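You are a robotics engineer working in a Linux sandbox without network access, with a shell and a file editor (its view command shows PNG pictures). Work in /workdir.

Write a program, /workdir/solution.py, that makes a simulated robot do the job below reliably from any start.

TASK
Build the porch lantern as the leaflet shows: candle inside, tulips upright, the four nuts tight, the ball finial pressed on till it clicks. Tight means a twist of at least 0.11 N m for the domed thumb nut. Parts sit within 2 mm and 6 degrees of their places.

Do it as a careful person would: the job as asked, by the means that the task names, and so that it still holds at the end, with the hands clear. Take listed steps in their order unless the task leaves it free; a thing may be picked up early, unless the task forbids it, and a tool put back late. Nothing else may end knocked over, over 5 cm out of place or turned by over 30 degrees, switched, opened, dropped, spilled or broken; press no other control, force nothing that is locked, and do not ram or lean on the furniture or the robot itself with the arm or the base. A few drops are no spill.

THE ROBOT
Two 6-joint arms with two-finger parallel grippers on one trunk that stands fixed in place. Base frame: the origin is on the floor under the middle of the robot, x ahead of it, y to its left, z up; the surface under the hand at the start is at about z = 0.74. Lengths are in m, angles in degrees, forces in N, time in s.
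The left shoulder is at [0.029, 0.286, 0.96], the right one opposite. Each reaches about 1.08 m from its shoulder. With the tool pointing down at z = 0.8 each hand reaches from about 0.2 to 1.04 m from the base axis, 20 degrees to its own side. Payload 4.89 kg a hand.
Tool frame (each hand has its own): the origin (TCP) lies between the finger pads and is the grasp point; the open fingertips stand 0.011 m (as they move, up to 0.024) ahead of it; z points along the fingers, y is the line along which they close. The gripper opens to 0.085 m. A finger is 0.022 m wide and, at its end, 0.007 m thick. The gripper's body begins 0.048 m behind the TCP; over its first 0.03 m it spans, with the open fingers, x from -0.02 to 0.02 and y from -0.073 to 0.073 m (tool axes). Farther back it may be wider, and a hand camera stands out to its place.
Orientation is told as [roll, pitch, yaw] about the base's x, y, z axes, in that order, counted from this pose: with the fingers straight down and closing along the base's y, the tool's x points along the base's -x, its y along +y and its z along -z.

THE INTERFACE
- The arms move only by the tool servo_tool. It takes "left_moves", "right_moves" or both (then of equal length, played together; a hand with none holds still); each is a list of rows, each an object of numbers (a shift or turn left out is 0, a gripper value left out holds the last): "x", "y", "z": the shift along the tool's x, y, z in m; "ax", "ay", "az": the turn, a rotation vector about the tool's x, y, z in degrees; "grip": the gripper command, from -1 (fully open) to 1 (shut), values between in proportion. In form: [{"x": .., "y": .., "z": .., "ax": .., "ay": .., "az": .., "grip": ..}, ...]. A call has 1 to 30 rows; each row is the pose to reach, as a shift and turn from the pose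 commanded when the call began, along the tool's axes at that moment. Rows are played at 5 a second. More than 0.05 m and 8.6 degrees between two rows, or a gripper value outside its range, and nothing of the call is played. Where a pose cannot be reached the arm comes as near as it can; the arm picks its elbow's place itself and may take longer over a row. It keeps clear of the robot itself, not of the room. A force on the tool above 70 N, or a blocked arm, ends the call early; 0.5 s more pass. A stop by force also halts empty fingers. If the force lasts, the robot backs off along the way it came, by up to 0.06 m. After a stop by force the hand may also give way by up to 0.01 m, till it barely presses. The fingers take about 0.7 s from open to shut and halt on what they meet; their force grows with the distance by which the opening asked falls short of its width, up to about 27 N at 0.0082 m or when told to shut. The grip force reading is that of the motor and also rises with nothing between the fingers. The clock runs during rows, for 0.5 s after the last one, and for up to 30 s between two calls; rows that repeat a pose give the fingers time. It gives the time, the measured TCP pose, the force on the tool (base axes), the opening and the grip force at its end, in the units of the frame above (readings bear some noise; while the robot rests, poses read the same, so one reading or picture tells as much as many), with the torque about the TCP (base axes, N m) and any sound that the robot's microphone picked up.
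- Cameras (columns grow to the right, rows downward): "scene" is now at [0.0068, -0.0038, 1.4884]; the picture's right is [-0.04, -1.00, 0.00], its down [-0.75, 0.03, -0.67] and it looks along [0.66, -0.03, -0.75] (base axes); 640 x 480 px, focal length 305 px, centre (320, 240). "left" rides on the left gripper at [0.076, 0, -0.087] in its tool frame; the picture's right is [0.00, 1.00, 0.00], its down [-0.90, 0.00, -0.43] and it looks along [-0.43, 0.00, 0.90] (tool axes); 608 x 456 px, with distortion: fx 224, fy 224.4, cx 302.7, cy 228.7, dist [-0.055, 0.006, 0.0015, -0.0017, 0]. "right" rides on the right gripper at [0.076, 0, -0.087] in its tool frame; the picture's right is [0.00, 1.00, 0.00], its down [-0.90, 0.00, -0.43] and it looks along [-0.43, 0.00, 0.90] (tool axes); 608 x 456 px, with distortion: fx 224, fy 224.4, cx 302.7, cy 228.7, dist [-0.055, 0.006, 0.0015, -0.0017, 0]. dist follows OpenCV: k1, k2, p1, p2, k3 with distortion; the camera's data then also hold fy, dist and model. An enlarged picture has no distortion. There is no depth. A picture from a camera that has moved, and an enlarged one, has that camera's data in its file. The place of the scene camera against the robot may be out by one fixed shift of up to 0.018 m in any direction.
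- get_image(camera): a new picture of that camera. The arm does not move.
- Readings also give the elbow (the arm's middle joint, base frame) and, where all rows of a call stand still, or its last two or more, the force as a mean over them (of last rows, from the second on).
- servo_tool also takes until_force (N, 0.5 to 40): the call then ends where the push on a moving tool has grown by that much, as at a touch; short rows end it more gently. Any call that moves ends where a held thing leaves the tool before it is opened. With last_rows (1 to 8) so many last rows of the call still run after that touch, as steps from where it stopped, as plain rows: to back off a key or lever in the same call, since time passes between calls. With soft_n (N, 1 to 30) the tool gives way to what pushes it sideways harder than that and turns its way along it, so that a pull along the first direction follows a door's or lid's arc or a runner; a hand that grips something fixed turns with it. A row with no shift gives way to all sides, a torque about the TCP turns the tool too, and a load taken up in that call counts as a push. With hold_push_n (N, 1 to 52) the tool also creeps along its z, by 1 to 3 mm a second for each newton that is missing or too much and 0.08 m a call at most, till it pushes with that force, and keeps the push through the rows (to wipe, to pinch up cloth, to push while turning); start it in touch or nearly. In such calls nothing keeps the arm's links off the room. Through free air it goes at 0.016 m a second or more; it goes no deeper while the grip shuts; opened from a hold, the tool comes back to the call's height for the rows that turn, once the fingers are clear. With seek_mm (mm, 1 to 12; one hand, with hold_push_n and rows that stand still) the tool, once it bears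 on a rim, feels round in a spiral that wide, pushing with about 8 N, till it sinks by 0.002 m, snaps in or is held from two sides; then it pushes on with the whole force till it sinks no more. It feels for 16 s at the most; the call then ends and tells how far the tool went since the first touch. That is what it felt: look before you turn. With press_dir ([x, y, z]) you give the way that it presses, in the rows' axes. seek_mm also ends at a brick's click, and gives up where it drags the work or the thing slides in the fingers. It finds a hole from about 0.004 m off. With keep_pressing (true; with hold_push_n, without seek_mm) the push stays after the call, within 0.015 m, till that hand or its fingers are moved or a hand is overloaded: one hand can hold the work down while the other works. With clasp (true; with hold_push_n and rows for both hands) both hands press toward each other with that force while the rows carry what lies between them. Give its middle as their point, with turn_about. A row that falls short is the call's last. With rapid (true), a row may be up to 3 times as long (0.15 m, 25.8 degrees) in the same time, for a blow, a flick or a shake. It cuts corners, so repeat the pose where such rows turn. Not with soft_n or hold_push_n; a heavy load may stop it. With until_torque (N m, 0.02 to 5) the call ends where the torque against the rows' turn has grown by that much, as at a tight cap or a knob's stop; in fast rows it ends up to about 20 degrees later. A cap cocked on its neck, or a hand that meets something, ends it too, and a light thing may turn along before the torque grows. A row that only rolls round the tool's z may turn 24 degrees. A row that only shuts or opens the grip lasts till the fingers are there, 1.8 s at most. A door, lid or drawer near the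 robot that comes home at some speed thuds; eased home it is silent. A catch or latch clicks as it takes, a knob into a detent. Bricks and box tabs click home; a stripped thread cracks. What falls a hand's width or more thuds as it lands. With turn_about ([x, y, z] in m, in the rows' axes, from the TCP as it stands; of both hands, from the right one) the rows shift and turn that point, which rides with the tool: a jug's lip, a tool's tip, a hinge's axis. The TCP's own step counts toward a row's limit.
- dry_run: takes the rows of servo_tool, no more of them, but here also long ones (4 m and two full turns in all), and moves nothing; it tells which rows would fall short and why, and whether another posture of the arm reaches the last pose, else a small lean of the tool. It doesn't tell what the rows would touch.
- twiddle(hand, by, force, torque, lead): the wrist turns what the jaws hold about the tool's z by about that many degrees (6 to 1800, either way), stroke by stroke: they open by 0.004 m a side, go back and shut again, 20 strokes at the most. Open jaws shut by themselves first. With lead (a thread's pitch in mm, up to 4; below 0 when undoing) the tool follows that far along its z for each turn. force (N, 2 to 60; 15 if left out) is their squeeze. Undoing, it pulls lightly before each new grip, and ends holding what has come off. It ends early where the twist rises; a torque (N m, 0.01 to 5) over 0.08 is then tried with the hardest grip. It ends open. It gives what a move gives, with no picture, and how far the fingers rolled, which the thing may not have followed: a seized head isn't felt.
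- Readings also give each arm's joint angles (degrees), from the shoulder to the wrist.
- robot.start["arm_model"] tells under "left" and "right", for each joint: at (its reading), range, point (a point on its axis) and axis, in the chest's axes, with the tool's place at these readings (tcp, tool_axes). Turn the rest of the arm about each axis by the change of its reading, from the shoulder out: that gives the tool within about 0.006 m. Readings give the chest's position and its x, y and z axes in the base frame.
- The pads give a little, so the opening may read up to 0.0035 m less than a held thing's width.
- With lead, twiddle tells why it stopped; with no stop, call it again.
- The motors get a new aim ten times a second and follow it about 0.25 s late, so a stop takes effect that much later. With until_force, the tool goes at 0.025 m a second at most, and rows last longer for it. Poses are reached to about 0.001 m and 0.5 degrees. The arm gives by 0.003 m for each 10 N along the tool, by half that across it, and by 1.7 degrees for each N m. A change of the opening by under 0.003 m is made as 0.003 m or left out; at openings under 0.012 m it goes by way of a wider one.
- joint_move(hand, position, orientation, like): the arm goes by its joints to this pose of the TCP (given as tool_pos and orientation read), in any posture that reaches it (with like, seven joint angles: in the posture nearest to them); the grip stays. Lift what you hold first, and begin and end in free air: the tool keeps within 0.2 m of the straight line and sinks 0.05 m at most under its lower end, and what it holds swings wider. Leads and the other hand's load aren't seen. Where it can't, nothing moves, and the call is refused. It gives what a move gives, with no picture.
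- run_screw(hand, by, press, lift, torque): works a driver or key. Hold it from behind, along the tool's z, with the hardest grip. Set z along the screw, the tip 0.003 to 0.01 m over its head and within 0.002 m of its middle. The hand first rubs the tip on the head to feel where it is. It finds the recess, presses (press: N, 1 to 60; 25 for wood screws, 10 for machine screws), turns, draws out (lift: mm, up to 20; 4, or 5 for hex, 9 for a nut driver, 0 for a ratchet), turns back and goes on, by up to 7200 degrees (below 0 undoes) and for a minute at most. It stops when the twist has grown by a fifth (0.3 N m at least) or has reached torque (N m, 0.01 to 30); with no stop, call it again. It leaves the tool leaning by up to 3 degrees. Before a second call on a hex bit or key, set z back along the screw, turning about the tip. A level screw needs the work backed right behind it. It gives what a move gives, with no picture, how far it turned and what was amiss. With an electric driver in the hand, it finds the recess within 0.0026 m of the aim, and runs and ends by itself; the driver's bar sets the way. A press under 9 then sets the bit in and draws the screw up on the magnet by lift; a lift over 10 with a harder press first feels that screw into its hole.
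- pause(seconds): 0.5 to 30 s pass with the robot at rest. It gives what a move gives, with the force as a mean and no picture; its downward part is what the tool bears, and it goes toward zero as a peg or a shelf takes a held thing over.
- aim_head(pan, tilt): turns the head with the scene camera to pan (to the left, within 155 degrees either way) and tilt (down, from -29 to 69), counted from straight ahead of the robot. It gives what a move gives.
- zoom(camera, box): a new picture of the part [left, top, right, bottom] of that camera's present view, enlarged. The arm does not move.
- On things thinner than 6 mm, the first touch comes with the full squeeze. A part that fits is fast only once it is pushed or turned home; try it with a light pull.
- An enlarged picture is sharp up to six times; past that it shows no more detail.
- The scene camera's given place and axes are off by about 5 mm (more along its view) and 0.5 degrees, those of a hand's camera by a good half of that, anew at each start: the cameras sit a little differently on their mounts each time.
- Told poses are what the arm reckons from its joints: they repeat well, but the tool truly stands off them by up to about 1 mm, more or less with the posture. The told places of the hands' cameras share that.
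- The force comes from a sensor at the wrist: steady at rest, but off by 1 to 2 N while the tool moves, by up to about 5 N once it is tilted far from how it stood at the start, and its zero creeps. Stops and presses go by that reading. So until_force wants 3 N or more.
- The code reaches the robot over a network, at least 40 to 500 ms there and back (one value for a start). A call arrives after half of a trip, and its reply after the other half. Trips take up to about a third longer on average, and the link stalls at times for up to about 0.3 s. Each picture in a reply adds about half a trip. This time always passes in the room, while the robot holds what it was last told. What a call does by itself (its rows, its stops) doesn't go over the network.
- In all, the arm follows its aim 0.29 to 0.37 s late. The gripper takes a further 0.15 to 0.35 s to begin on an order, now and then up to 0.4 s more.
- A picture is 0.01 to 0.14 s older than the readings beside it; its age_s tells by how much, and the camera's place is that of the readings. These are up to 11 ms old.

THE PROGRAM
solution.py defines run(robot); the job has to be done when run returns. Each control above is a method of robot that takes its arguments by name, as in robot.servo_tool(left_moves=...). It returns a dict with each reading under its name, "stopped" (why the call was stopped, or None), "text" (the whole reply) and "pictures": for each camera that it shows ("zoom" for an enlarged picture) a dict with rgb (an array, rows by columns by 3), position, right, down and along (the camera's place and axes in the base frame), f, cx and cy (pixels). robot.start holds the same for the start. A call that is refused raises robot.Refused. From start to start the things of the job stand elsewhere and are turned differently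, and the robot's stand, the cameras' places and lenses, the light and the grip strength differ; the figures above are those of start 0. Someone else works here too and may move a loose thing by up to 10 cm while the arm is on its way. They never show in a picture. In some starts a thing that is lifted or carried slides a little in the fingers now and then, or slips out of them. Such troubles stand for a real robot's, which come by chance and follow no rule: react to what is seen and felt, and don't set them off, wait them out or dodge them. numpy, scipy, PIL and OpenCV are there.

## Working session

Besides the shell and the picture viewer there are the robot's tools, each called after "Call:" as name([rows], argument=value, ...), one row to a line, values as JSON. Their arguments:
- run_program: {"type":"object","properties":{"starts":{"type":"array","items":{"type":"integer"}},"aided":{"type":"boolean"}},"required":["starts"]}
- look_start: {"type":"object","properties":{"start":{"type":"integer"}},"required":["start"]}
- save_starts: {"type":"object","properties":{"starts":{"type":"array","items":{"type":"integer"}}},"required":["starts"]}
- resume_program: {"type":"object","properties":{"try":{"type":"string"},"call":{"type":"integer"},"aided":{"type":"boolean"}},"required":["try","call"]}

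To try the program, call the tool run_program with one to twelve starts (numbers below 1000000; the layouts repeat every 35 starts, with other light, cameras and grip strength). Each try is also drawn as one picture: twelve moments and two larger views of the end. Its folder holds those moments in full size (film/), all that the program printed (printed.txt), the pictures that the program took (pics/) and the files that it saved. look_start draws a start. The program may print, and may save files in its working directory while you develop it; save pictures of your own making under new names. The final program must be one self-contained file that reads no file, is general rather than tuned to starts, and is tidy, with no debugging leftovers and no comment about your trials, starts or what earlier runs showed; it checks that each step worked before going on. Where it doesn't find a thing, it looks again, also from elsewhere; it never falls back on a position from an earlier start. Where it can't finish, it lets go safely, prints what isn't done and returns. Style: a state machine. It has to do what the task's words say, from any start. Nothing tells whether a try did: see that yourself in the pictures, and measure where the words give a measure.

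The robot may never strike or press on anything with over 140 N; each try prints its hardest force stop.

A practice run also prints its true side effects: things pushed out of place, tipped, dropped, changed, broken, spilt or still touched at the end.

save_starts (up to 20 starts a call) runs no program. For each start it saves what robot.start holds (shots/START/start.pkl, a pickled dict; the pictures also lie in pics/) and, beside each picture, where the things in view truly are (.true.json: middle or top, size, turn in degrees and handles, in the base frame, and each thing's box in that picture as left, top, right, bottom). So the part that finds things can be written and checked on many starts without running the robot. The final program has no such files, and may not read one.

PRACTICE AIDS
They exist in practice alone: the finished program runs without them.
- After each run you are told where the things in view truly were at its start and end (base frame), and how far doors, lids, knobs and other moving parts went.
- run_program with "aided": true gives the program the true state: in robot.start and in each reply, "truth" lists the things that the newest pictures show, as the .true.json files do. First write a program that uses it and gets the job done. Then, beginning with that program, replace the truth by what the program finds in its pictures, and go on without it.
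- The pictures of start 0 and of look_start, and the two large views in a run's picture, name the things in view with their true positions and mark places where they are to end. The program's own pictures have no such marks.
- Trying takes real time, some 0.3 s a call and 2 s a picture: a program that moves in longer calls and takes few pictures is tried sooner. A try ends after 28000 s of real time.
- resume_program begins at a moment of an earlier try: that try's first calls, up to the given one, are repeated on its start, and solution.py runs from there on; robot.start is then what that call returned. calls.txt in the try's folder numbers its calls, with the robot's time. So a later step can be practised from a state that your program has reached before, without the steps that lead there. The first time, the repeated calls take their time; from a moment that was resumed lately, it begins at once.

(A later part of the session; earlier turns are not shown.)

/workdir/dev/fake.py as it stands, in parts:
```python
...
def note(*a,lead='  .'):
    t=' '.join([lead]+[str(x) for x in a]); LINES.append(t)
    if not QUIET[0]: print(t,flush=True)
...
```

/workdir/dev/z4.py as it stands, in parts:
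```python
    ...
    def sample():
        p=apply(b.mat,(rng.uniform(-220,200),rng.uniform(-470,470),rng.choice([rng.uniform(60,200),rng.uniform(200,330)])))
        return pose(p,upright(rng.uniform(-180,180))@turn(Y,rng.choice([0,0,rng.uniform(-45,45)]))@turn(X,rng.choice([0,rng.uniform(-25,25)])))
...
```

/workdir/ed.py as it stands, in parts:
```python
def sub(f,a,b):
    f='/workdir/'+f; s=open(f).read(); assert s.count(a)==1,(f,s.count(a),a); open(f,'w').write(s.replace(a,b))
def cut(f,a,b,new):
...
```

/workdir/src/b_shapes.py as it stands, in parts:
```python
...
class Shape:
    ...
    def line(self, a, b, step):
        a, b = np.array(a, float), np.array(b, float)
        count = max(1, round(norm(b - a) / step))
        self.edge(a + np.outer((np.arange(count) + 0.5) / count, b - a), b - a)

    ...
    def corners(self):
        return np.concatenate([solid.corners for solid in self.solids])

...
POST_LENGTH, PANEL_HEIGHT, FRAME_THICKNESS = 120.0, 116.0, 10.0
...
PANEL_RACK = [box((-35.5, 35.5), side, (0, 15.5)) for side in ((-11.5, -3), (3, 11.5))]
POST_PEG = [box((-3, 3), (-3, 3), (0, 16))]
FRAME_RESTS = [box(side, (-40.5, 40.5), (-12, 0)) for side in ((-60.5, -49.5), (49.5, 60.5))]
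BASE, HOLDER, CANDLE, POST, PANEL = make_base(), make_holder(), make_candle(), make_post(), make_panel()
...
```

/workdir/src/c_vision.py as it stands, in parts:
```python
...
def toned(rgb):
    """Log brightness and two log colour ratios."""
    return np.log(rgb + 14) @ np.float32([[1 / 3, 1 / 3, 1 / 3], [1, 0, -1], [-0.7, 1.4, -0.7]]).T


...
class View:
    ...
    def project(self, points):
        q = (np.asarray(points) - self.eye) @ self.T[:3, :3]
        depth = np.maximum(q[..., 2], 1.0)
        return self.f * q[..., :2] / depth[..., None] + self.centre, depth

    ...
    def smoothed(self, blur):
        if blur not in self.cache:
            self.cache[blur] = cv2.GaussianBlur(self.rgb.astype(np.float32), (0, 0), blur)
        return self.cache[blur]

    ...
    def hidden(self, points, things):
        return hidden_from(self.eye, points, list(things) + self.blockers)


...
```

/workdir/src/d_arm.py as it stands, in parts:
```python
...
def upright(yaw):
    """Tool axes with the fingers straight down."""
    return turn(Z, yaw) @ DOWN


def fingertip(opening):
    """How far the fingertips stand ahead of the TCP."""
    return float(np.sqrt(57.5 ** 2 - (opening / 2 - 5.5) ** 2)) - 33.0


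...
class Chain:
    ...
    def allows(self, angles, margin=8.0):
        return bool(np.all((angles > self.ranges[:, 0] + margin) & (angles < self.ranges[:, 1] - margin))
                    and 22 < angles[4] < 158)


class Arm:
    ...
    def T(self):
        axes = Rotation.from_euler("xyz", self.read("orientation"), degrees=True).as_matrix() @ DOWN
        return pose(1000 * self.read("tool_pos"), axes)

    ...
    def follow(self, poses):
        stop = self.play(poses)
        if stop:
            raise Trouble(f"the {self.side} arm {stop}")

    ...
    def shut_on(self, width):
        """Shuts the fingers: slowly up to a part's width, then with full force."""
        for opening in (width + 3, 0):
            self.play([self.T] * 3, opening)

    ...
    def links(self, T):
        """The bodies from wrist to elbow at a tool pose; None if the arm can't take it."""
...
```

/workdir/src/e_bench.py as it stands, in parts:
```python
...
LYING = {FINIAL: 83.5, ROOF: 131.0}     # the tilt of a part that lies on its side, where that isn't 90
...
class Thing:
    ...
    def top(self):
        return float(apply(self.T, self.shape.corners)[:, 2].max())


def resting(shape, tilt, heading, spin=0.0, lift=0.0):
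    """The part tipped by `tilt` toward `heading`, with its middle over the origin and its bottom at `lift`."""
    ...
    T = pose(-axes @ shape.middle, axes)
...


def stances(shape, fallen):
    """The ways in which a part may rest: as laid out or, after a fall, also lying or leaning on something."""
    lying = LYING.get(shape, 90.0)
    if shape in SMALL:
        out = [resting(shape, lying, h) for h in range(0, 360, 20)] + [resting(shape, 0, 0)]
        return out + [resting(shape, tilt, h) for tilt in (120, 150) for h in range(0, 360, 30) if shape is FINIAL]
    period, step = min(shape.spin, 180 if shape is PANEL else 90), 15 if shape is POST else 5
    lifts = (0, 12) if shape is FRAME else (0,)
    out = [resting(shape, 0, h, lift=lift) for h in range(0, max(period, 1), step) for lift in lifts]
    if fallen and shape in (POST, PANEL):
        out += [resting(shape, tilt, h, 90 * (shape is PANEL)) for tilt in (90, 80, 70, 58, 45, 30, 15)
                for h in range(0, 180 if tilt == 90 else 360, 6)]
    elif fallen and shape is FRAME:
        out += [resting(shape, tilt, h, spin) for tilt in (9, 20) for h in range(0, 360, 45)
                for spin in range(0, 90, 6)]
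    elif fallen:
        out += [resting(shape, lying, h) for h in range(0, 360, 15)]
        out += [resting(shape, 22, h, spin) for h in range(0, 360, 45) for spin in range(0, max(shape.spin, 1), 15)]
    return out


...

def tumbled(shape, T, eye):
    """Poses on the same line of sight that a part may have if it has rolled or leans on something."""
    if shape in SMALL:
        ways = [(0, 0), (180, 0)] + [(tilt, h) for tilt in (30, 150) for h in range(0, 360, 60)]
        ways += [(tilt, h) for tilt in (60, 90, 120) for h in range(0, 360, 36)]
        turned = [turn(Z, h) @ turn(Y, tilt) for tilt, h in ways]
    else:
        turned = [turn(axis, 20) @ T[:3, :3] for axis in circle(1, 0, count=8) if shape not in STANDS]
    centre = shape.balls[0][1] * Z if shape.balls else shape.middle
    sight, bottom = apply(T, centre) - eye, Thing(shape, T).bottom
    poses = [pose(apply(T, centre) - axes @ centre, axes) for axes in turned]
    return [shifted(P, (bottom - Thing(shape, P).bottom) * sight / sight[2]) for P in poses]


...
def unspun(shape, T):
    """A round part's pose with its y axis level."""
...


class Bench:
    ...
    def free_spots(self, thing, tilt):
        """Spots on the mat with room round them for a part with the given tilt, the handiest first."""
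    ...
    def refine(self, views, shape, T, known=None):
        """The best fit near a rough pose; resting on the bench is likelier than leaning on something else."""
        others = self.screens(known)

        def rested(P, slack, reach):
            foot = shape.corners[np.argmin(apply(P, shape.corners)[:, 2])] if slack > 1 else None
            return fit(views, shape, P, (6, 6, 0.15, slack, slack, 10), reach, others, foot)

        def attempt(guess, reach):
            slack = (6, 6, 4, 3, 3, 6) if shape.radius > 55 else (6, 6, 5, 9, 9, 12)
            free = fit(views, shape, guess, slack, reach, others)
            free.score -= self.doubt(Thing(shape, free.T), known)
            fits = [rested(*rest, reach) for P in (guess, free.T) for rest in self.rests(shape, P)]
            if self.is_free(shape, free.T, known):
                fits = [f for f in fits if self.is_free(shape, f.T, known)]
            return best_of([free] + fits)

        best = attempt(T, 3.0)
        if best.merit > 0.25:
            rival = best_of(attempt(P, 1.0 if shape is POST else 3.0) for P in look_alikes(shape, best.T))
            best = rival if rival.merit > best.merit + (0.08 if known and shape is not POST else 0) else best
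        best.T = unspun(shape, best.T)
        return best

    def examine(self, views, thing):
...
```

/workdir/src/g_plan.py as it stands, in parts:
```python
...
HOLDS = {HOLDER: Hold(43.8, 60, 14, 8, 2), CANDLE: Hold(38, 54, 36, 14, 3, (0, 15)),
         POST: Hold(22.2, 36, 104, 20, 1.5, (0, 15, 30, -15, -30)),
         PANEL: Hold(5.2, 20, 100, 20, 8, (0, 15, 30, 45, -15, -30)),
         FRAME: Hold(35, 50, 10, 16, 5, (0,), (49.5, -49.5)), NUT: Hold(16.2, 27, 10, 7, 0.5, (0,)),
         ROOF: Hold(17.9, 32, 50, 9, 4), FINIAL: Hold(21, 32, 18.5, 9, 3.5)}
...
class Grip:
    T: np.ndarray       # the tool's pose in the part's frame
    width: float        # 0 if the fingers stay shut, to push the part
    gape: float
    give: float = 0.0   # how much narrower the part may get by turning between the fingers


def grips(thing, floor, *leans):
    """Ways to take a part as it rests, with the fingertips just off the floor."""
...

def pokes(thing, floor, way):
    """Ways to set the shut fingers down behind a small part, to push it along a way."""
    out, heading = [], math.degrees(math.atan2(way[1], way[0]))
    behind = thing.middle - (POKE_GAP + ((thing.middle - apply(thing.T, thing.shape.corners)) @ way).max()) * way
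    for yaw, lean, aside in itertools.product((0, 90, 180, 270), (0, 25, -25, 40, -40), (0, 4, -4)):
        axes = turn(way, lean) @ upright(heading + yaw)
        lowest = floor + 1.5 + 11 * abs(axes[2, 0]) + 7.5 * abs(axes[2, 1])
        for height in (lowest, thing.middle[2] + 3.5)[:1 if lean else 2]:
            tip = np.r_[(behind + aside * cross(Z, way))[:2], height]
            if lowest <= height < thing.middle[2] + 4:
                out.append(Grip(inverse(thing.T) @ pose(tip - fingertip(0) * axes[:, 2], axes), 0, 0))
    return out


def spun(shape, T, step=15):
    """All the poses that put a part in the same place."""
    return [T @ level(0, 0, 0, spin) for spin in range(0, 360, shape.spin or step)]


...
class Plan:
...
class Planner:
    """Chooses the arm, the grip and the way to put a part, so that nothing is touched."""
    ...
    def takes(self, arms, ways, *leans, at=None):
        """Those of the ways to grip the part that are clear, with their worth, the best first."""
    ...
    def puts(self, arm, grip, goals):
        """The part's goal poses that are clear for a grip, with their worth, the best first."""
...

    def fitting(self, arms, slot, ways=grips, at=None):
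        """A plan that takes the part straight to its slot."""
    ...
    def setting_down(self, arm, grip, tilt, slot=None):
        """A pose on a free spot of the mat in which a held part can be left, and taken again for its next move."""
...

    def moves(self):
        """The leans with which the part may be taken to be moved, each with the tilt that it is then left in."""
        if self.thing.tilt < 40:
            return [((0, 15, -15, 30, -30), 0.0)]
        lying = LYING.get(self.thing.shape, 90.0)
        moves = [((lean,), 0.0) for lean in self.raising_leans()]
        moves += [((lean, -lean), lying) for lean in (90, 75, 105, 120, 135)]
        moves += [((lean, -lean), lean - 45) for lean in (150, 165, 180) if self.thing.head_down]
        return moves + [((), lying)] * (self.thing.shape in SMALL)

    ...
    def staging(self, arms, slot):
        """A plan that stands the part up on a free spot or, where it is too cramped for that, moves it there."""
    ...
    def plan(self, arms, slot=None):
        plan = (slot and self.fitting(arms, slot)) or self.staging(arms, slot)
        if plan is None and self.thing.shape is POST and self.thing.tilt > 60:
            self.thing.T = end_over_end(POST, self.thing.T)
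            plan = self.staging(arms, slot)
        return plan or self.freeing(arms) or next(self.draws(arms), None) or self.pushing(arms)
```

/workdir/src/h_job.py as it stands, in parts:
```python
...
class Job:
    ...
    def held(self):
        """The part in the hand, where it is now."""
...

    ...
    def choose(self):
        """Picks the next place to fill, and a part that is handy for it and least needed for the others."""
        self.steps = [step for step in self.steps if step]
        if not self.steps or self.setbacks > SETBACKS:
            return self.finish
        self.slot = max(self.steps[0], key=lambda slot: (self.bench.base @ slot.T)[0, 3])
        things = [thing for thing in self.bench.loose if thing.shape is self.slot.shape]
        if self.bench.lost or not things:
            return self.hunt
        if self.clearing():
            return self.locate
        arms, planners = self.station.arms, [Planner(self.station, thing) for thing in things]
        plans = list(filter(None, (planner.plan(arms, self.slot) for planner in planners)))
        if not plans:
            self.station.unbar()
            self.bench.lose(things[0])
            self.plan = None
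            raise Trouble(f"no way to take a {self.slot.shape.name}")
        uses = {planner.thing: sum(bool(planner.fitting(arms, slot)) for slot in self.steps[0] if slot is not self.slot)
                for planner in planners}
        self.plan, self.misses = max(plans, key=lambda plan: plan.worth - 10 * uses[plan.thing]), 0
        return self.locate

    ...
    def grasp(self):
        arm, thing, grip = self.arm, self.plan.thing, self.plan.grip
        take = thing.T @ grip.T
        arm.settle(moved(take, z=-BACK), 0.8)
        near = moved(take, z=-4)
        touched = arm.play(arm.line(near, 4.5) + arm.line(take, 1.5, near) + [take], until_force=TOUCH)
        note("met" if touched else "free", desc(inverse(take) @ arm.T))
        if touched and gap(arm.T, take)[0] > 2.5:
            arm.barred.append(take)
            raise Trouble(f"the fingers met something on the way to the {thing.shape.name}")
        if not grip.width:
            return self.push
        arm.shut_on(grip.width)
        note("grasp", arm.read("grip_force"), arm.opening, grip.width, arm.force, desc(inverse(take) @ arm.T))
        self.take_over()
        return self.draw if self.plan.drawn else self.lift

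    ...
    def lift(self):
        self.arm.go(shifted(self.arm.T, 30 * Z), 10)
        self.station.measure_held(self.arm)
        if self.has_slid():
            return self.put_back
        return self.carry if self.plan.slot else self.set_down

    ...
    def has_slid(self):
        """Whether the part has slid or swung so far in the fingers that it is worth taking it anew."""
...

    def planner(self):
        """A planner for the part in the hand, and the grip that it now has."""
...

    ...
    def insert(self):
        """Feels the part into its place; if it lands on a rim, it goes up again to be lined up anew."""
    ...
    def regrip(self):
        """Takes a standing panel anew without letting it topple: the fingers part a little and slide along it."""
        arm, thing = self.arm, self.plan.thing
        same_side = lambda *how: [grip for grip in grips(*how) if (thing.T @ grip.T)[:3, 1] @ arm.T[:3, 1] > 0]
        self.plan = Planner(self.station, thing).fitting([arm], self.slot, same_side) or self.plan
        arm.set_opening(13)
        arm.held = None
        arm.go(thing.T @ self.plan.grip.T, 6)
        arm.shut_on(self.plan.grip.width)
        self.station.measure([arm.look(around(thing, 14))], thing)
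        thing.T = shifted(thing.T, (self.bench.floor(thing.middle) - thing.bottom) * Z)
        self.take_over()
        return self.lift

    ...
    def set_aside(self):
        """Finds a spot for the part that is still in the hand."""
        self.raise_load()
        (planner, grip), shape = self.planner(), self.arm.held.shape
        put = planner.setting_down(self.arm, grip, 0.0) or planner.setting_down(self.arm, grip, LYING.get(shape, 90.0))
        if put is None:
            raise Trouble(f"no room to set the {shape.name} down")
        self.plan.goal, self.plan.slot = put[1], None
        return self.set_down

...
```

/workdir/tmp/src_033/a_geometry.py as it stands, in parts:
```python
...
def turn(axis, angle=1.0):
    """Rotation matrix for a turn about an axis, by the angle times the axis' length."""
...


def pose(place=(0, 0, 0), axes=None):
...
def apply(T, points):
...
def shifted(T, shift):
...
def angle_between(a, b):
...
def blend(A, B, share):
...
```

```bash
cd /workdir; cp -r src tmp/src_v041b; cat > tmp/p.py <<'EOF'
import sys; sys.path.insert(0,'/workdir')
from ed import *
# shapes: where the inlay is
sub('src/b_shapes.py','''POST_PEG = ''','''TULIP = np.array([(side * x, 0, z) for x, z in ((3.5, 80), (3.5, 88), (12, 70), (12, 24), (24, 42)) for side in (-1, 1)])
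POST_PEG = ''')
# bench
sub('src/e_bench.py','''                for h in range(0, 180 if tilt == 90 else 360, 6)]
''','''                for h in range(0, 180 if tilt == 90 else 360, 6)]
        on_side = ((0, 0), (20, 0), (40, 0), (60, 0), (77, 0), (90, 16)) if shape is PANEL else ()
        out += [resting(shape, 90, h, spin, lift) for spin, lift in on_side
                for h in range(0, 360 if spin % 90 else 180, 6)]
''')
sub('src/e_bench.py','''def tumbled(shape''','''def right_way_up(views, T, others):
    """A panel's pose, turned end over end if the orange of its tulip shows better that way."""
    def redness(P):
        points = apply(P, TULIP)
        tones = [sample(toned(view.smoothed(1.0)), view.project(points)[0][:, None])[~view.hidden(points, others), 0, 1]
                 for view in views]
        return np.concatenate(tones + [[0.5]]).mean()

    flipped = T @ pose(PANEL_HEIGHT * Z, turn(Y, 180))
    note("tulip", redness(T), redness(flipped))
    return flipped if redness(flipped) > redness(T) + 0.08 else T


def tumbled(shape''')
sub('src/e_bench.py','''        best.T = unspun(shape, best.T)
        return best
''','''        fallen_panel = shape is PANEL and Thing(shape, best.T).tilt > 8
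        best.T = right_way_up(views, best.T, others) if fallen_panel else unspun(shape, best.T)
        return best
''')
# plan
sub('src/g_plan.py','''turning between the fingers
''','''turning between the fingers
    square: "Grip" = None       # what the grip becomes when the fingers have tipped the part up, in line with them
''')
sub('src/g_plan.py','''def pokes(thing''','''def pinches(thing, floor):
    """Ways to take a panel by any edge or corner; where it lies flat, with the fingers slanting down at it."""
    out, hold = [], HOLDS[PANEL]
    places = ((0, 0), (0, 0.55), (0, -0.55), (45, 0), (-45, 0), (45, 1), (-45, -1))
    for edge, (lean, aside), spin in itertools.product(range(0, 360, 90), places, (0, 180)):
        rim = PANEL.middle + np.ptp(PANEL.corners, axis=0) / 2 * (turn(Y, edge) @ (aside, 0, 1))
        axes = turn(Y, edge + lean) @ upright(spin)
        square = Grip(pose(rim + (hold.depth - fingertip(hold.width)) * axes[:, 2], axes), hold.width, hold.gape)
        _, closing, along = (thing.T[:3, :3] @ axes)[2]
        out += [square] * bool(along < -0.3)
        for slant in (12, 24, 32, 40) if abs(closing) > 0.8 and (aside or not lean) else ():
            slanted, depth = axes @ turn(X, slant * np.sign(closing)), 15 if lean else 11
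            gape = hold.width + 6 + depth * np.tan(np.radians(slant))
            middle = rim + depth / 2 * axes[:, 2] + slanted @ (0, 1.5 * np.sign(closing), depth / 2 - fingertip(gape))
            if (thing.T[:3, :3] @ slanted)[2, 2] < -0.3:
                out.append(Grip(pose(middle, slanted), hold.width, gape, square=square))
    return out


def tipping(thing, grip):
    """The poses of a panel, and of the tool, while the lower finger tips it up about its far edge."""
    far = PANEL.corners[np.argmax(PANEL.corners @ grip.square.T[:3, 2])]
    tools = [blend(grip.T, grip.square.T, share) for share in np.linspace(0, 1, 9)[1:]]
    turned = [(thing.T @ grip.T)[:3, :3] @ tool[:3, :3].T for tool in tools]
    parts = [pose(apply(thing.T, far) - axes @ far, axes) for axes in turned]
    return parts, [part @ tool for part, tool in zip(parts, tools)]


def askew(grip):
    """How far the fingers are from coming straight down on the part's top."""
    return angle_between((grip.square or grip).T[:3, 2], -Z)


def pokes(thing''')
sub('src/g_plan.py','''    def moves(self):''','''    def standing(self, arm, grip):
        """A pose in which a held panel stands on an edge on a free spot, so that it can be gripped nearer to its top."""
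        tilt = next(tilt for tilt in (0, 90, -90, 180) if (resting(PANEL, tilt, 0) @ grip.T)[2, 2] < -0.6)
        for spot in self.bench.free_spots(self.thing, tilt):
            rests = [shifted(resting(PANEL, tilt, heading), spot) for heading in range(0, 360, 30)]
            for ease, goal in self.puts(arm, grip, rests):
                better = lambda *how: [g for g in pinches(*how) if askew(g) < max(askew(grip) - 40, 1)]
                if self.takes([arm], sliding(arm, goal @ grip.T, better), at=goal):
                    return ease, goal
        return None

    def righting(self, arms, ways=pinches):
        """A plan that takes a fallen panel by a free edge, and stands it up as near to upright as that allows."""
        cost = lambda ease, arm, grip: askew(grip) / 10 + grip.gape / 2 + 10 * bool(grip.square) - ease
        for ease, arm, grip in sorted(self.takes(arms, ways), key=lambda take: cost(*take))[:12]:
            if not grip.square or self.puts(arm, grip.square, tipping(self.thing, grip)[0][-1:]):
                put = self.standing(arm, grip.square or grip)
                if put:
                    return Plan(arm, self.thing, grip, put[1], None, ease + put[0] - 100)
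        return None

    def moves(self):''')
sub('src/g_plan.py','''def spun(shape''','''def sliding(arm, start, ways):
    """Those of the ways to grip a standing panel to which the parted fingers can slide from a pose."""
    follows = lambda T: T[:3, 1] @ start[:3, 1] > 0 and all(arm.links(P) for P in arm.line(T, 30, start))
    return lambda thing, *how: [grip for grip in ways(thing, *how) if follows(thing.T @ grip.T)]


def spun(shape''')
sub('src/g_plan.py','''        plan = (slot and self.fitting(arms, slot)) or self.staging(arms, slot)
''','''        plan = slot and self.fitting(arms, slot)
        plan = plan or (self.righting(arms) if self.thing.shape is PANEL else self.staging(arms, slot))
''')
# job
sub('src/h_job.py','''        self.plan, self.misses = max(plans, key=lambda plan: plan.worth - 10 * uses[plan.thing]), 0
''','''        leaning = [plan for plan in plans if plan.thing.shape is PANEL and plan.thing.tilt > 5]
        self.plan, self.misses = max(leaning or plans, key=lambda plan: plan.worth - 10 * uses[plan.thing]), 0
''')
sub('src/h_job.py','''        arm.shut_on(grip.width)
        note("grasp"''','''        if grip.square:
            parts, tools = tipping(thing, grip)
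            arm.follow(tools + tools[-1:])
            thing.T, self.plan.grip = parts[-1], grip.square
        arm.shut_on(grip.width)
        note("grasp"''')
sub('src/h_job.py','''        if self.has_slid():
            return self.put_back
''','''        if self.has_slid() and (self.plan.slot or self.arm.held.shape is not PANEL):
            return self.put_back
''')
sub('src/h_job.py','''        same_side = lambda *how: [grip for grip in grips(*how) if (thing.T @ grip.T)[:3, 1] @ arm.T[:3, 1] > 0]
        self.plan = Planner(self.station, thing).fitting([arm], self.slot, same_side) or self.plan
''','''        planner = Planner(self.station, thing)
        self.plan = planner.fitting([arm], self.slot, sliding(arm, arm.T, grips)) \\
            or planner.righting([arm], sliding(arm, arm.T, pinches)) or self.plan
''')
sub('src/h_job.py','''        put = planner.setting_down(self.arm, grip, 0.0) or planner.setting_down(self.arm, grip, LYING.get(shape, 90.0))
        if put is None:
''','''        puts = (planner.setting_down(self.arm, grip, tilt) for tilt in (0.0, LYING.get(shape, 90.0)))
        put = planner.standing(self.arm, grip) if shape is PANEL else next(filter(None, puts), None)
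        if put is None:
''')
EOF
python3 tmp/p.py; sed -n 1,94p src/b_shapes.py; cat tmp/a0.txt tmp/a1.txt | wc -l; cat tmp/a0.txt tmp/a1.txt | grep -v "built$" | cut -c1-400;  cat tmp/a0.txt tmp/a1.txt | grep -E "SHORT|# [a-z_]+:|PUSH|UNREA|FEW" | cut -c1-500
```

```text
# ---------------------------------------------------------------- the parts of the kit

class Shape:
    """Edges, outlines and convex bodies of a part; its origin is the middle of its foot, z is up."""

    def __init__(self, name, colour, spin, shade=1.0):
        self.name = name
        self.colour = colour
        self.spin = spin        # the turn about z after which it looks the same; 0 if round
        self.shade = shade      # how much a change of brightness counts as an edge
        self.points, self.tangents = np.zeros((0, 3)), np.zeros((0, 3))
        self.flanks, self.balls, self.solids = [], [], []

    def edge(self, points, tangents):
        self.points = np.r_[self.points, points]
        self.tangents = np.r_[self.tangents, np.broadcast_to(unit(tangents), points.shape)]

    def line(self, a, b, step):
        a, b = np.array(a, float), np.array(b, float)
        count = max(1, round(norm(b - a) / step))
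        self.edge(a + np.outer((np.arange(count) + 0.5) / count, b - a), b - a)

    def loop(self, corners, step):
        for a, b in zip(corners, np.roll(corners, -1, axis=0)):
            self.line(a, b, step)

    def struts(self, lower, upper, step):
        for a, b in zip(lower, upper):
            self.line(a, b, step)

    def ring(self, r, z, count, centre=(0, 0)):
        self.edge(circle(r, z, centre, count), np.cross(Z, circle(1, 0, count=count)))

    def drum(self, r0, z0, r1, z1, count, centre=(0, 0)):
        """A cylinder or cone: a body with `count` samples on each side of its outline."""
        share = (np.arange(count) + 0.5) / max(count, 1)
        for s in share:
            self.flanks.append((*centre, r0 + s * (r1 - r0), z0 + s * (z1 - z0), r1 - r0, z1 - z0))
        self.solids.append(Solid(np.r_[circle(r0, z0, centre), circle(r1, z1, centre)]))

    def ball(self, r, z):
        self.balls.append((r, z))
        rings = [circle(r * np.cos(a), z + r * np.sin(a), count=10) for a in np.radians([-75, -38, 0, 38, 75])]
        self.solids.append(Solid(np.concatenate(rings)))

    def samples(self, eye):
        """Points and tangents on all edges and on the outline as seen from the eye."""
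        points, tangents = [self.points], [self.tangents]
        if self.flanks:
            cx, cy, r, z, dr, dz = np.array(self.flanks).T
            reach = np.maximum(np.hypot(eye[0] - cx, eye[1] - cy), 1e-6)
            cosine = (r + dr / dz * (eye[2] - z)) / reach
            for side in (-1, 1):
                a = np.arctan2(eye[1] - cy, eye[0] - cx) + side * np.arccos(np.clip(cosine, -1, 1))
                seen = np.abs(cosine) < 0.98
                points.append(np.c_[cx + r * np.cos(a), cy + r * np.sin(a), z][seen])
                tangents.append(unit(np.c_[dr * np.cos(a), dr * np.sin(a), dz])[seen])
        for r, z in self.balls:
            ray = eye - z * Z
            axes, ring = swing(Z, ray), circle(1, 0, count=36)
            near = r * r / norm(ray)
            points.append(z * Z + (ring * np.sqrt(r * r - near * near) + near * Z) @ axes.T)
            tangents.append(np.cross(Z, ring) @ axes.T)
        return np.concatenate(points), np.concatenate(tangents)

    def add(self, other, T):
        """Takes in another part that stands upright at T."""
        self.edge(apply(T, other.points), other.tangents @ T[:3, :3].T)
        for cx, cy, r, z, dr, dz in other.flanks:
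            self.flanks.append((*apply(T, (cx, cy, 0))[:2], r, z + T[2, 3], dr, dz))
        self.solids += [Solid(apply(T, solid.corners)) for solid in other.solids]

    @cached_property
    def filling(self):
        """Points spread through the part's volume."""
        low, high = self.corners.min(axis=0), self.corners.max(axis=0)
        points = low + (high - low) * (np.outer(np.arange(1, 2000), (0.8191725, 0.6710436, 0.5497005)) % 1)
        return points[np.min([solid.distance(points) for solid in self.solids], axis=0) < -0.5][:60]

    @cached_property
    def corners(self):
        return np.concatenate([solid.corners for solid in self.solids])

    @cached_property
    def middle(self):
        return (self.corners.min(axis=0) + self.corners.max(axis=0)) / 2

    @cached_property
    def radius(self):
        return float(np.linalg.norm(self.corners - self.middle, axis=1).max())


MAT_HALF, MAT_THICKNESS = (154.5, 380.0), 8.0
RODS = rectangle(50, 50, 0)[:, :2]
27
```

```bash
cd /workdir; ls; ls src dev | head -150; wc -l src/*; tail -5 tmp/a0.txt tmp/a1.txt; pgrep -af python | head
```

```text
build.sh
dev
ed.py
mont.py
pics
res.sh
runs
shots
solution.py
src
start0
tidy.py
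tmp
tr.py
tr2.py
dev:
cal1.py
col.py
devlib.py
dims.py
dims2.py
e1.py
e10.py
e11.py
e2.py
e3.py
e4.py
e5.py
e6.py
e7.py
e8.py
e9.py
explib.py
fake.py
fx.py
mc.py
miss.py
off.py
r1.py
r2.py
s1.py
s2.py
s3.py
st1.py
t1.py
t2.py
t3.py
t4.py
t5.py
t6.py
t7.py
t8.py
t9.py
t_col.py
t_col2.py
t_edge.py
t_fall.py
t_flip.py
t_h.py
t_lf.py
t_lf2.py
t_lf3.py
t_s.py
t_slide.py
t_tul.py
t_tul2.py
t_wb.py
t_wb2.py
tally.py
tidyrun.py
u1.py
u2.py
u3.py
u4.py
u5.py
u6.py
u7.py
u8.py
v1.py
v2.py
v3.py
v4.py
v5.py
v6.py
v7.py
w1.py
w2.py
w3.py
w4.py
w5.py
w6.py
w7.py
w8.py
w9.py
x1.py
y1.py
y2.py
y3.py
y4.py
y5.py
y6.py
y7.py
y8.py
y9.py
z1.py
z2.py
z3.py
z4.py
z5.py

src:
0_head.py
a_geometry.py
b_shapes.py
c_vision.py
d_arm.py
e_bench.py
f_station.py
g_plan.py
h_job.py
    15 src/0_head.py
   158 src/a_geometry.py
   230 src/b_shapes.py
   378 src/c_vision.py
   357 src/d_arm.py
   462 src/e_bench.py
   228 src/f_station.py
   374 src/g_plan.py
   518 src/h_job.py
  2720 total
23724 timeout 1700 python3 y9.py 0 100
23726 timeout 1700 python3 y9.py 1000 100
```

```bash
cd /workdir; diff -ru tmp/src_v041b src
```

```text
diff -ru tmp/src_v041b/b_shapes.py src/b_shapes.py
--- tmp/src_v041b/b_shapes.py	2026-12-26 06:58:45.810174124 +0000
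+++ src/b_shapes.py	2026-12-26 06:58:45.884135634 +0000
@@ -222,6 +222,7 @@
 
 MAT, LEAFLET = make_mat(), make_leaflet()
 PANEL_RACK = [box((-35.5, 35.5), side, (0, 15.5)) for side in ((-11.5, -3), (3, 11.5))]
+TULIP = np.array([(side * x, 0, z) for x, z in ((3.5, 80), (3.5, 88), (12, 70), (12, 24), (24, 42)) for side in (-1, 1)])
 POST_PEG = [box((-3, 3), (-3, 3), (0, 16))]
 FRAME_RESTS = [box(side, (-40.5, 40.5), (-12, 0)) for side in ((-60.5, -49.5), (49.5, 60.5))]
 BASE, HOLDER, CANDLE, POST, PANEL = make_base(), make_holder(), make_candle(), make_post(), make_panel()
diff -ru tmp/src_v041b/e_bench.py src/e_bench.py
--- tmp/src_v041b/e_bench.py	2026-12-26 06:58:45.810480204 +0000
+++ src/e_bench.py	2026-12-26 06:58:45.886437469 +0000
@@ -73,6 +73,9 @@
     if fallen and shape in (POST, PANEL):
         out += [resting(shape, tilt, h, 90 * (shape is PANEL)) for tilt in (90, 80, 70, 58, 45, 30, 15)
                 for h in range(0, 180 if tilt == 90 else 360, 6)]
+        on_side = ((0, 0), (20, 0), (40, 0), (60, 0), (77, 0), (90, 16)) if shape is PANEL else ()
+        out += [resting(shape, 90, h, spin, lift) for spin, lift in on_side
+                for h in range(0, 360 if spin % 90 else 180, 6)]
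     elif fallen and shape is FRAME:
         out += [resting(shape, tilt, h, spin) for tilt in (9, 20) for h in range(0, 360, 45)
                 for spin in range(0, 90, 6)]
@@ -99,6 +102,19 @@
     return [end_over_end(shape, T)] if shape in (NUT, HOLDER) and Thing(shape, T).tilt > 40 else []
 
 
+def right_way_up(views, T, others):
+    """A panel's pose, turned end over end if the orange of its tulip shows better that way."""
+    def redness(P):
+        points = apply(P, TULIP)
+        tones = [sample(toned(view.smoothed(1.0)), view.project(points)[0][:, None])[~view.hidden(points, others), 0, 1]
+                 for view in views]
+        return np.concatenate(tones + [[0.5]]).mean()
+
+    flipped = T @ pose(PANEL_HEIGHT * Z, turn(Y, 180))
+    note("tulip", redness(T), redness(flipped))
+    return flipped if redness(flipped) > redness(T) + 0.08 else T
+
+
 def tumbled(shape, T, eye):
     """Poses on the same line of sight that a part may have if it has rolled or leans on something."""
     if shape in SMALL:
@@ -309,7 +325,8 @@
         if best.merit > 0.25:
             rival = best_of(attempt(P, 1.0 if shape is POST else 3.0) for P in look_alikes(shape, best.T))
             best = rival if rival.merit > best.merit + (0.08 if known and shape is not POST else 0) else best
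-        best.T = unspun(shape, best.T)
+        fallen_panel = shape is PANEL and Thing(shape, best.T).tilt > 8
+        best.T = right_way_up(views, best.T, others) if fallen_panel else unspun(shape, best.T)
         return best
 
     def examine(self, views, thing):
diff -ru tmp/src_v041b/g_plan.py src/g_plan.py
--- tmp/src_v041b/g_plan.py	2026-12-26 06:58:45.810703480 +0000
+++ src/g_plan.py	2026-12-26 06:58:45.892672631 +0000
@@ -53,6 +53,7 @@
     width: float        # 0 if the fingers stay shut, to push the part
     gape: float
     give: float = 0.0   # how much narrower the part may get by turning between the fingers
+    square: "Grip" = None       # what the grip becomes when the fingers have tipped the part up, in line with them
 
 
 def grips(thing, floor, *leans):
@@ -119,6 +120,39 @@
     return out
 
 
+def pinches(thing, floor):
+    """Ways to take a panel by any edge or corner; where it lies flat, with the fingers slanting down at it."""
+    out, hold = [], HOLDS[PANEL]
+    places = ((0, 0), (0, 0.55), (0, -0.55), (45, 0), (-45, 0), (45, 1), (-45, -1))
+    for edge, (lean, aside), spin in itertools.product(range(0, 360, 90), places, (0, 180)):
+        rim = PANEL.middle + np.ptp(PANEL.corners, axis=0) / 2 * (turn(Y, edge) @ (aside, 0, 1))
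+        axes = turn(Y, edge + lean) @ upright(spin)
+        square = Grip(pose(rim + (hold.depth - fingertip(hold.width)) * axes[:, 2], axes), hold.width, hold.gape)
+        _, closing, along = (thing.T[:3, :3] @ axes)[2]
+        out += [square] * bool(along < -0.3)
+        for slant in (12, 24, 32, 40) if abs(closing) > 0.8 and (aside or not lean) else ():
+            slanted, depth = axes @ turn(X, slant * np.sign(closing)), 15 if lean else 11
+            gape = hold.width + 6 + depth * np.tan(np.radians(slant))
+            middle = rim + depth / 2 * axes[:, 2] + slanted @ (0, 1.5 * np.sign(closing), depth / 2 - fingertip(gape))
+            if (thing.T[:3, :3] @ slanted)[2, 2] < -0.3:
+                out.append(Grip(pose(middle, slanted), hold.width, gape, square=square))
+    return out
+
+
+def tipping(thing, grip):
+    """The poses of a panel, and of the tool, while the lower finger tips it up about its far edge."""
+    far = PANEL.corners[np.argmax(PANEL.corners @ grip.square.T[:3, 2])]
+    tools = [blend(grip.T, grip.square.T, share) for share in np.linspace(0, 1, 9)[1:]]
+    turned = [(thing.T @ grip.T)[:3, :3] @ tool[:3, :3].T for tool in tools]
+    parts = [pose(apply(thing.T, far) - axes @ far, axes) for axes in turned]
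+    return parts, [part @ tool for part, tool in zip(parts, tools)]
+
+
+def askew(grip):
+    """How far the fingers are from coming straight down on the part's top."""
+    return angle_between((grip.square or grip).T[:3, 2], -Z)
+
+
 def pokes(thing, floor, way):
     """Ways to set the shut fingers down behind a small part, to push it along a way."""
     out, heading = [], math.degrees(math.atan2(way[1], way[0]))
@@ -133,6 +167,12 @@
     return out
 
 
+def sliding(arm, start, ways):
+    """Those of the ways to grip a standing panel to which the parted fingers can slide from a pose."""
+    follows = lambda T: T[:3, 1] @ start[:3, 1] > 0 and all(arm.links(P) for P in arm.line(T, 30, start))
+    return lambda thing, *how: [grip for grip in ways(thing, *how) if follows(thing.T @ grip.T)]
+
+
 def spun(shape, T, step=15):
     """All the poses that put a part in the same place."""
     return [T @ level(0, 0, 0, spin) for spin in range(0, 360, shape.spin or step)]
@@ -236,6 +276,27 @@
                     break
         return makeshift
 
+    def standing(self, arm, grip):
+        """A pose in which a held panel stands on an edge on a free spot, so that it can be gripped nearer to its top."""
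+        tilt = next(tilt for tilt in (0, 90, -90, 180) if (resting(PANEL, tilt, 0) @ grip.T)[2, 2] < -0.6)
+        for spot in self.bench.free_spots(self.thing, tilt):
+            rests = [shifted(resting(PANEL, tilt, heading), spot) for heading in range(0, 360, 30)]
+            for ease, goal in self.puts(arm, grip, rests):
+                better = lambda *how: [g for g in pinches(*how) if askew(g) < max(askew(grip) - 40, 1)]
+                if self.takes([arm], sliding(arm, goal @ grip.T, better), at=goal):
+                    return ease, goal
+        return None
+
+    def righting(self, arms, ways=pinches):
+        """A plan that takes a fallen panel by a free edge, and stands it up as near to upright as that allows."""
+        cost = lambda ease, arm, grip: askew(grip) / 10 + grip.gape / 2 + 10 * bool(grip.square) - ease
+        for ease, arm, grip in sorted(self.takes(arms, ways), key=lambda take: cost(*take))[:12]:
+            if not grip.square or self.puts(arm, grip.square, tipping(self.thing, grip)[0][-1:]):
+                put = self.standing(arm, grip.square or grip)
+                if put:
+                    return Plan(arm, self.thing, grip, put[1], None, ease + put[0] - 100)
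+        return None
+
     def moves(self):
         """The leans with which the part may be taken to be moved, each with the tilt that it is then left in."""
         if self.thing.tilt < 40:
@@ -305,7 +366,8 @@
         return None
 
     def plan(self, arms, slot=None):
-        plan = (slot and self.fitting(arms, slot)) or self.staging(arms, slot)
+        plan = slot and self.fitting(arms, slot)
+        plan = plan or (self.righting(arms) if self.thing.shape is PANEL else self.staging(arms, slot))
         if plan is None and self.thing.shape is POST and self.thing.tilt > 60:
             self.thing.T = end_over_end(POST, self.thing.T)
             plan = self.staging(arms, slot)
diff -ru tmp/src_v041b/h_job.py src/h_job.py
--- tmp/src_v041b/h_job.py	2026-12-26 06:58:45.810560980 +0000
+++ src/h_job.py	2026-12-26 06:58:45.896087860 +0000
@@ -70,7 +70,8 @@
             raise Trouble(f"no way to take a {self.slot.shape.name}")
         uses = {planner.thing: sum(bool(planner.fitting(arms, slot)) for slot in self.steps[0] if slot is not self.slot)
                 for planner in planners}
-        self.plan, self.misses = max(plans, key=lambda plan: plan.worth - 10 * uses[plan.thing]), 0
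+        leaning = [plan for plan in plans if plan.thing.shape is PANEL and plan.thing.tilt > 5]
+        self.plan, self.misses = max(leaning or plans, key=lambda plan: plan.worth - 10 * uses[plan.thing]), 0
         return self.locate
 
     def clearing(self):
@@ -148,6 +149,10 @@
             raise Trouble(f"the fingers met something on the way to the {thing.shape.name}")
         if not grip.width:
             return self.push
+        if grip.square:
+            parts, tools = tipping(thing, grip)
+            arm.follow(tools + tools[-1:])
+            thing.T, self.plan.grip = parts[-1], grip.square
         arm.shut_on(grip.width)
         note("grasp", arm.read("grip_force"), arm.opening, grip.width, arm.force, desc(inverse(take) @ arm.T))
         self.take_over()
@@ -182,7 +187,7 @@
     def lift(self):
         self.arm.go(shifted(self.arm.T, 30 * Z), 10)
         self.station.measure_held(self.arm)
-        if self.has_slid():
+        if self.has_slid() and (self.plan.slot or self.arm.held.shape is not PANEL):
             return self.put_back
         return self.carry if self.plan.slot else self.set_down
 
@@ -428,8 +433,9 @@
     def regrip(self):
         """Takes a standing panel anew without letting it topple: the fingers part a little and slide along it."""
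         arm, thing = self.arm, self.plan.thing
-        same_side = lambda *how: [grip for grip in grips(*how) if (thing.T @ grip.T)[:3, 1] @ arm.T[:3, 1] > 0]
-        self.plan = Planner(self.station, thing).fitting([arm], self.slot, same_side) or self.plan
+        planner = Planner(self.station, thing)
+        self.plan = planner.fitting([arm], self.slot, sliding(arm, arm.T, grips)) \
+            or planner.righting([arm], sliding(arm, arm.T, pinches)) or self.plan
         arm.set_opening(13)
         arm.held = None
         arm.go(thing.T @ self.plan.grip.T, 6)
@@ -479,7 +485,8 @@
         """Finds a spot for the part that is still in the hand."""
         self.raise_load()
         (planner, grip), shape = self.planner(), self.arm.held.shape
-        put = planner.setting_down(self.arm, grip, 0.0) or planner.setting_down(self.arm, grip, LYING.get(shape, 90.0))
+        puts = (planner.setting_down(self.arm, grip, tilt) for tilt in (0.0, LYING.get(shape, 90.0)))
+        put = planner.standing(self.arm, grip) if shape is PANEL else next(filter(None, puts), None)
         if put is None:
             raise Trouble(f"no room to set the {shape.name} down")
         self.plan.goal, self.plan.slot = put[1], None
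```

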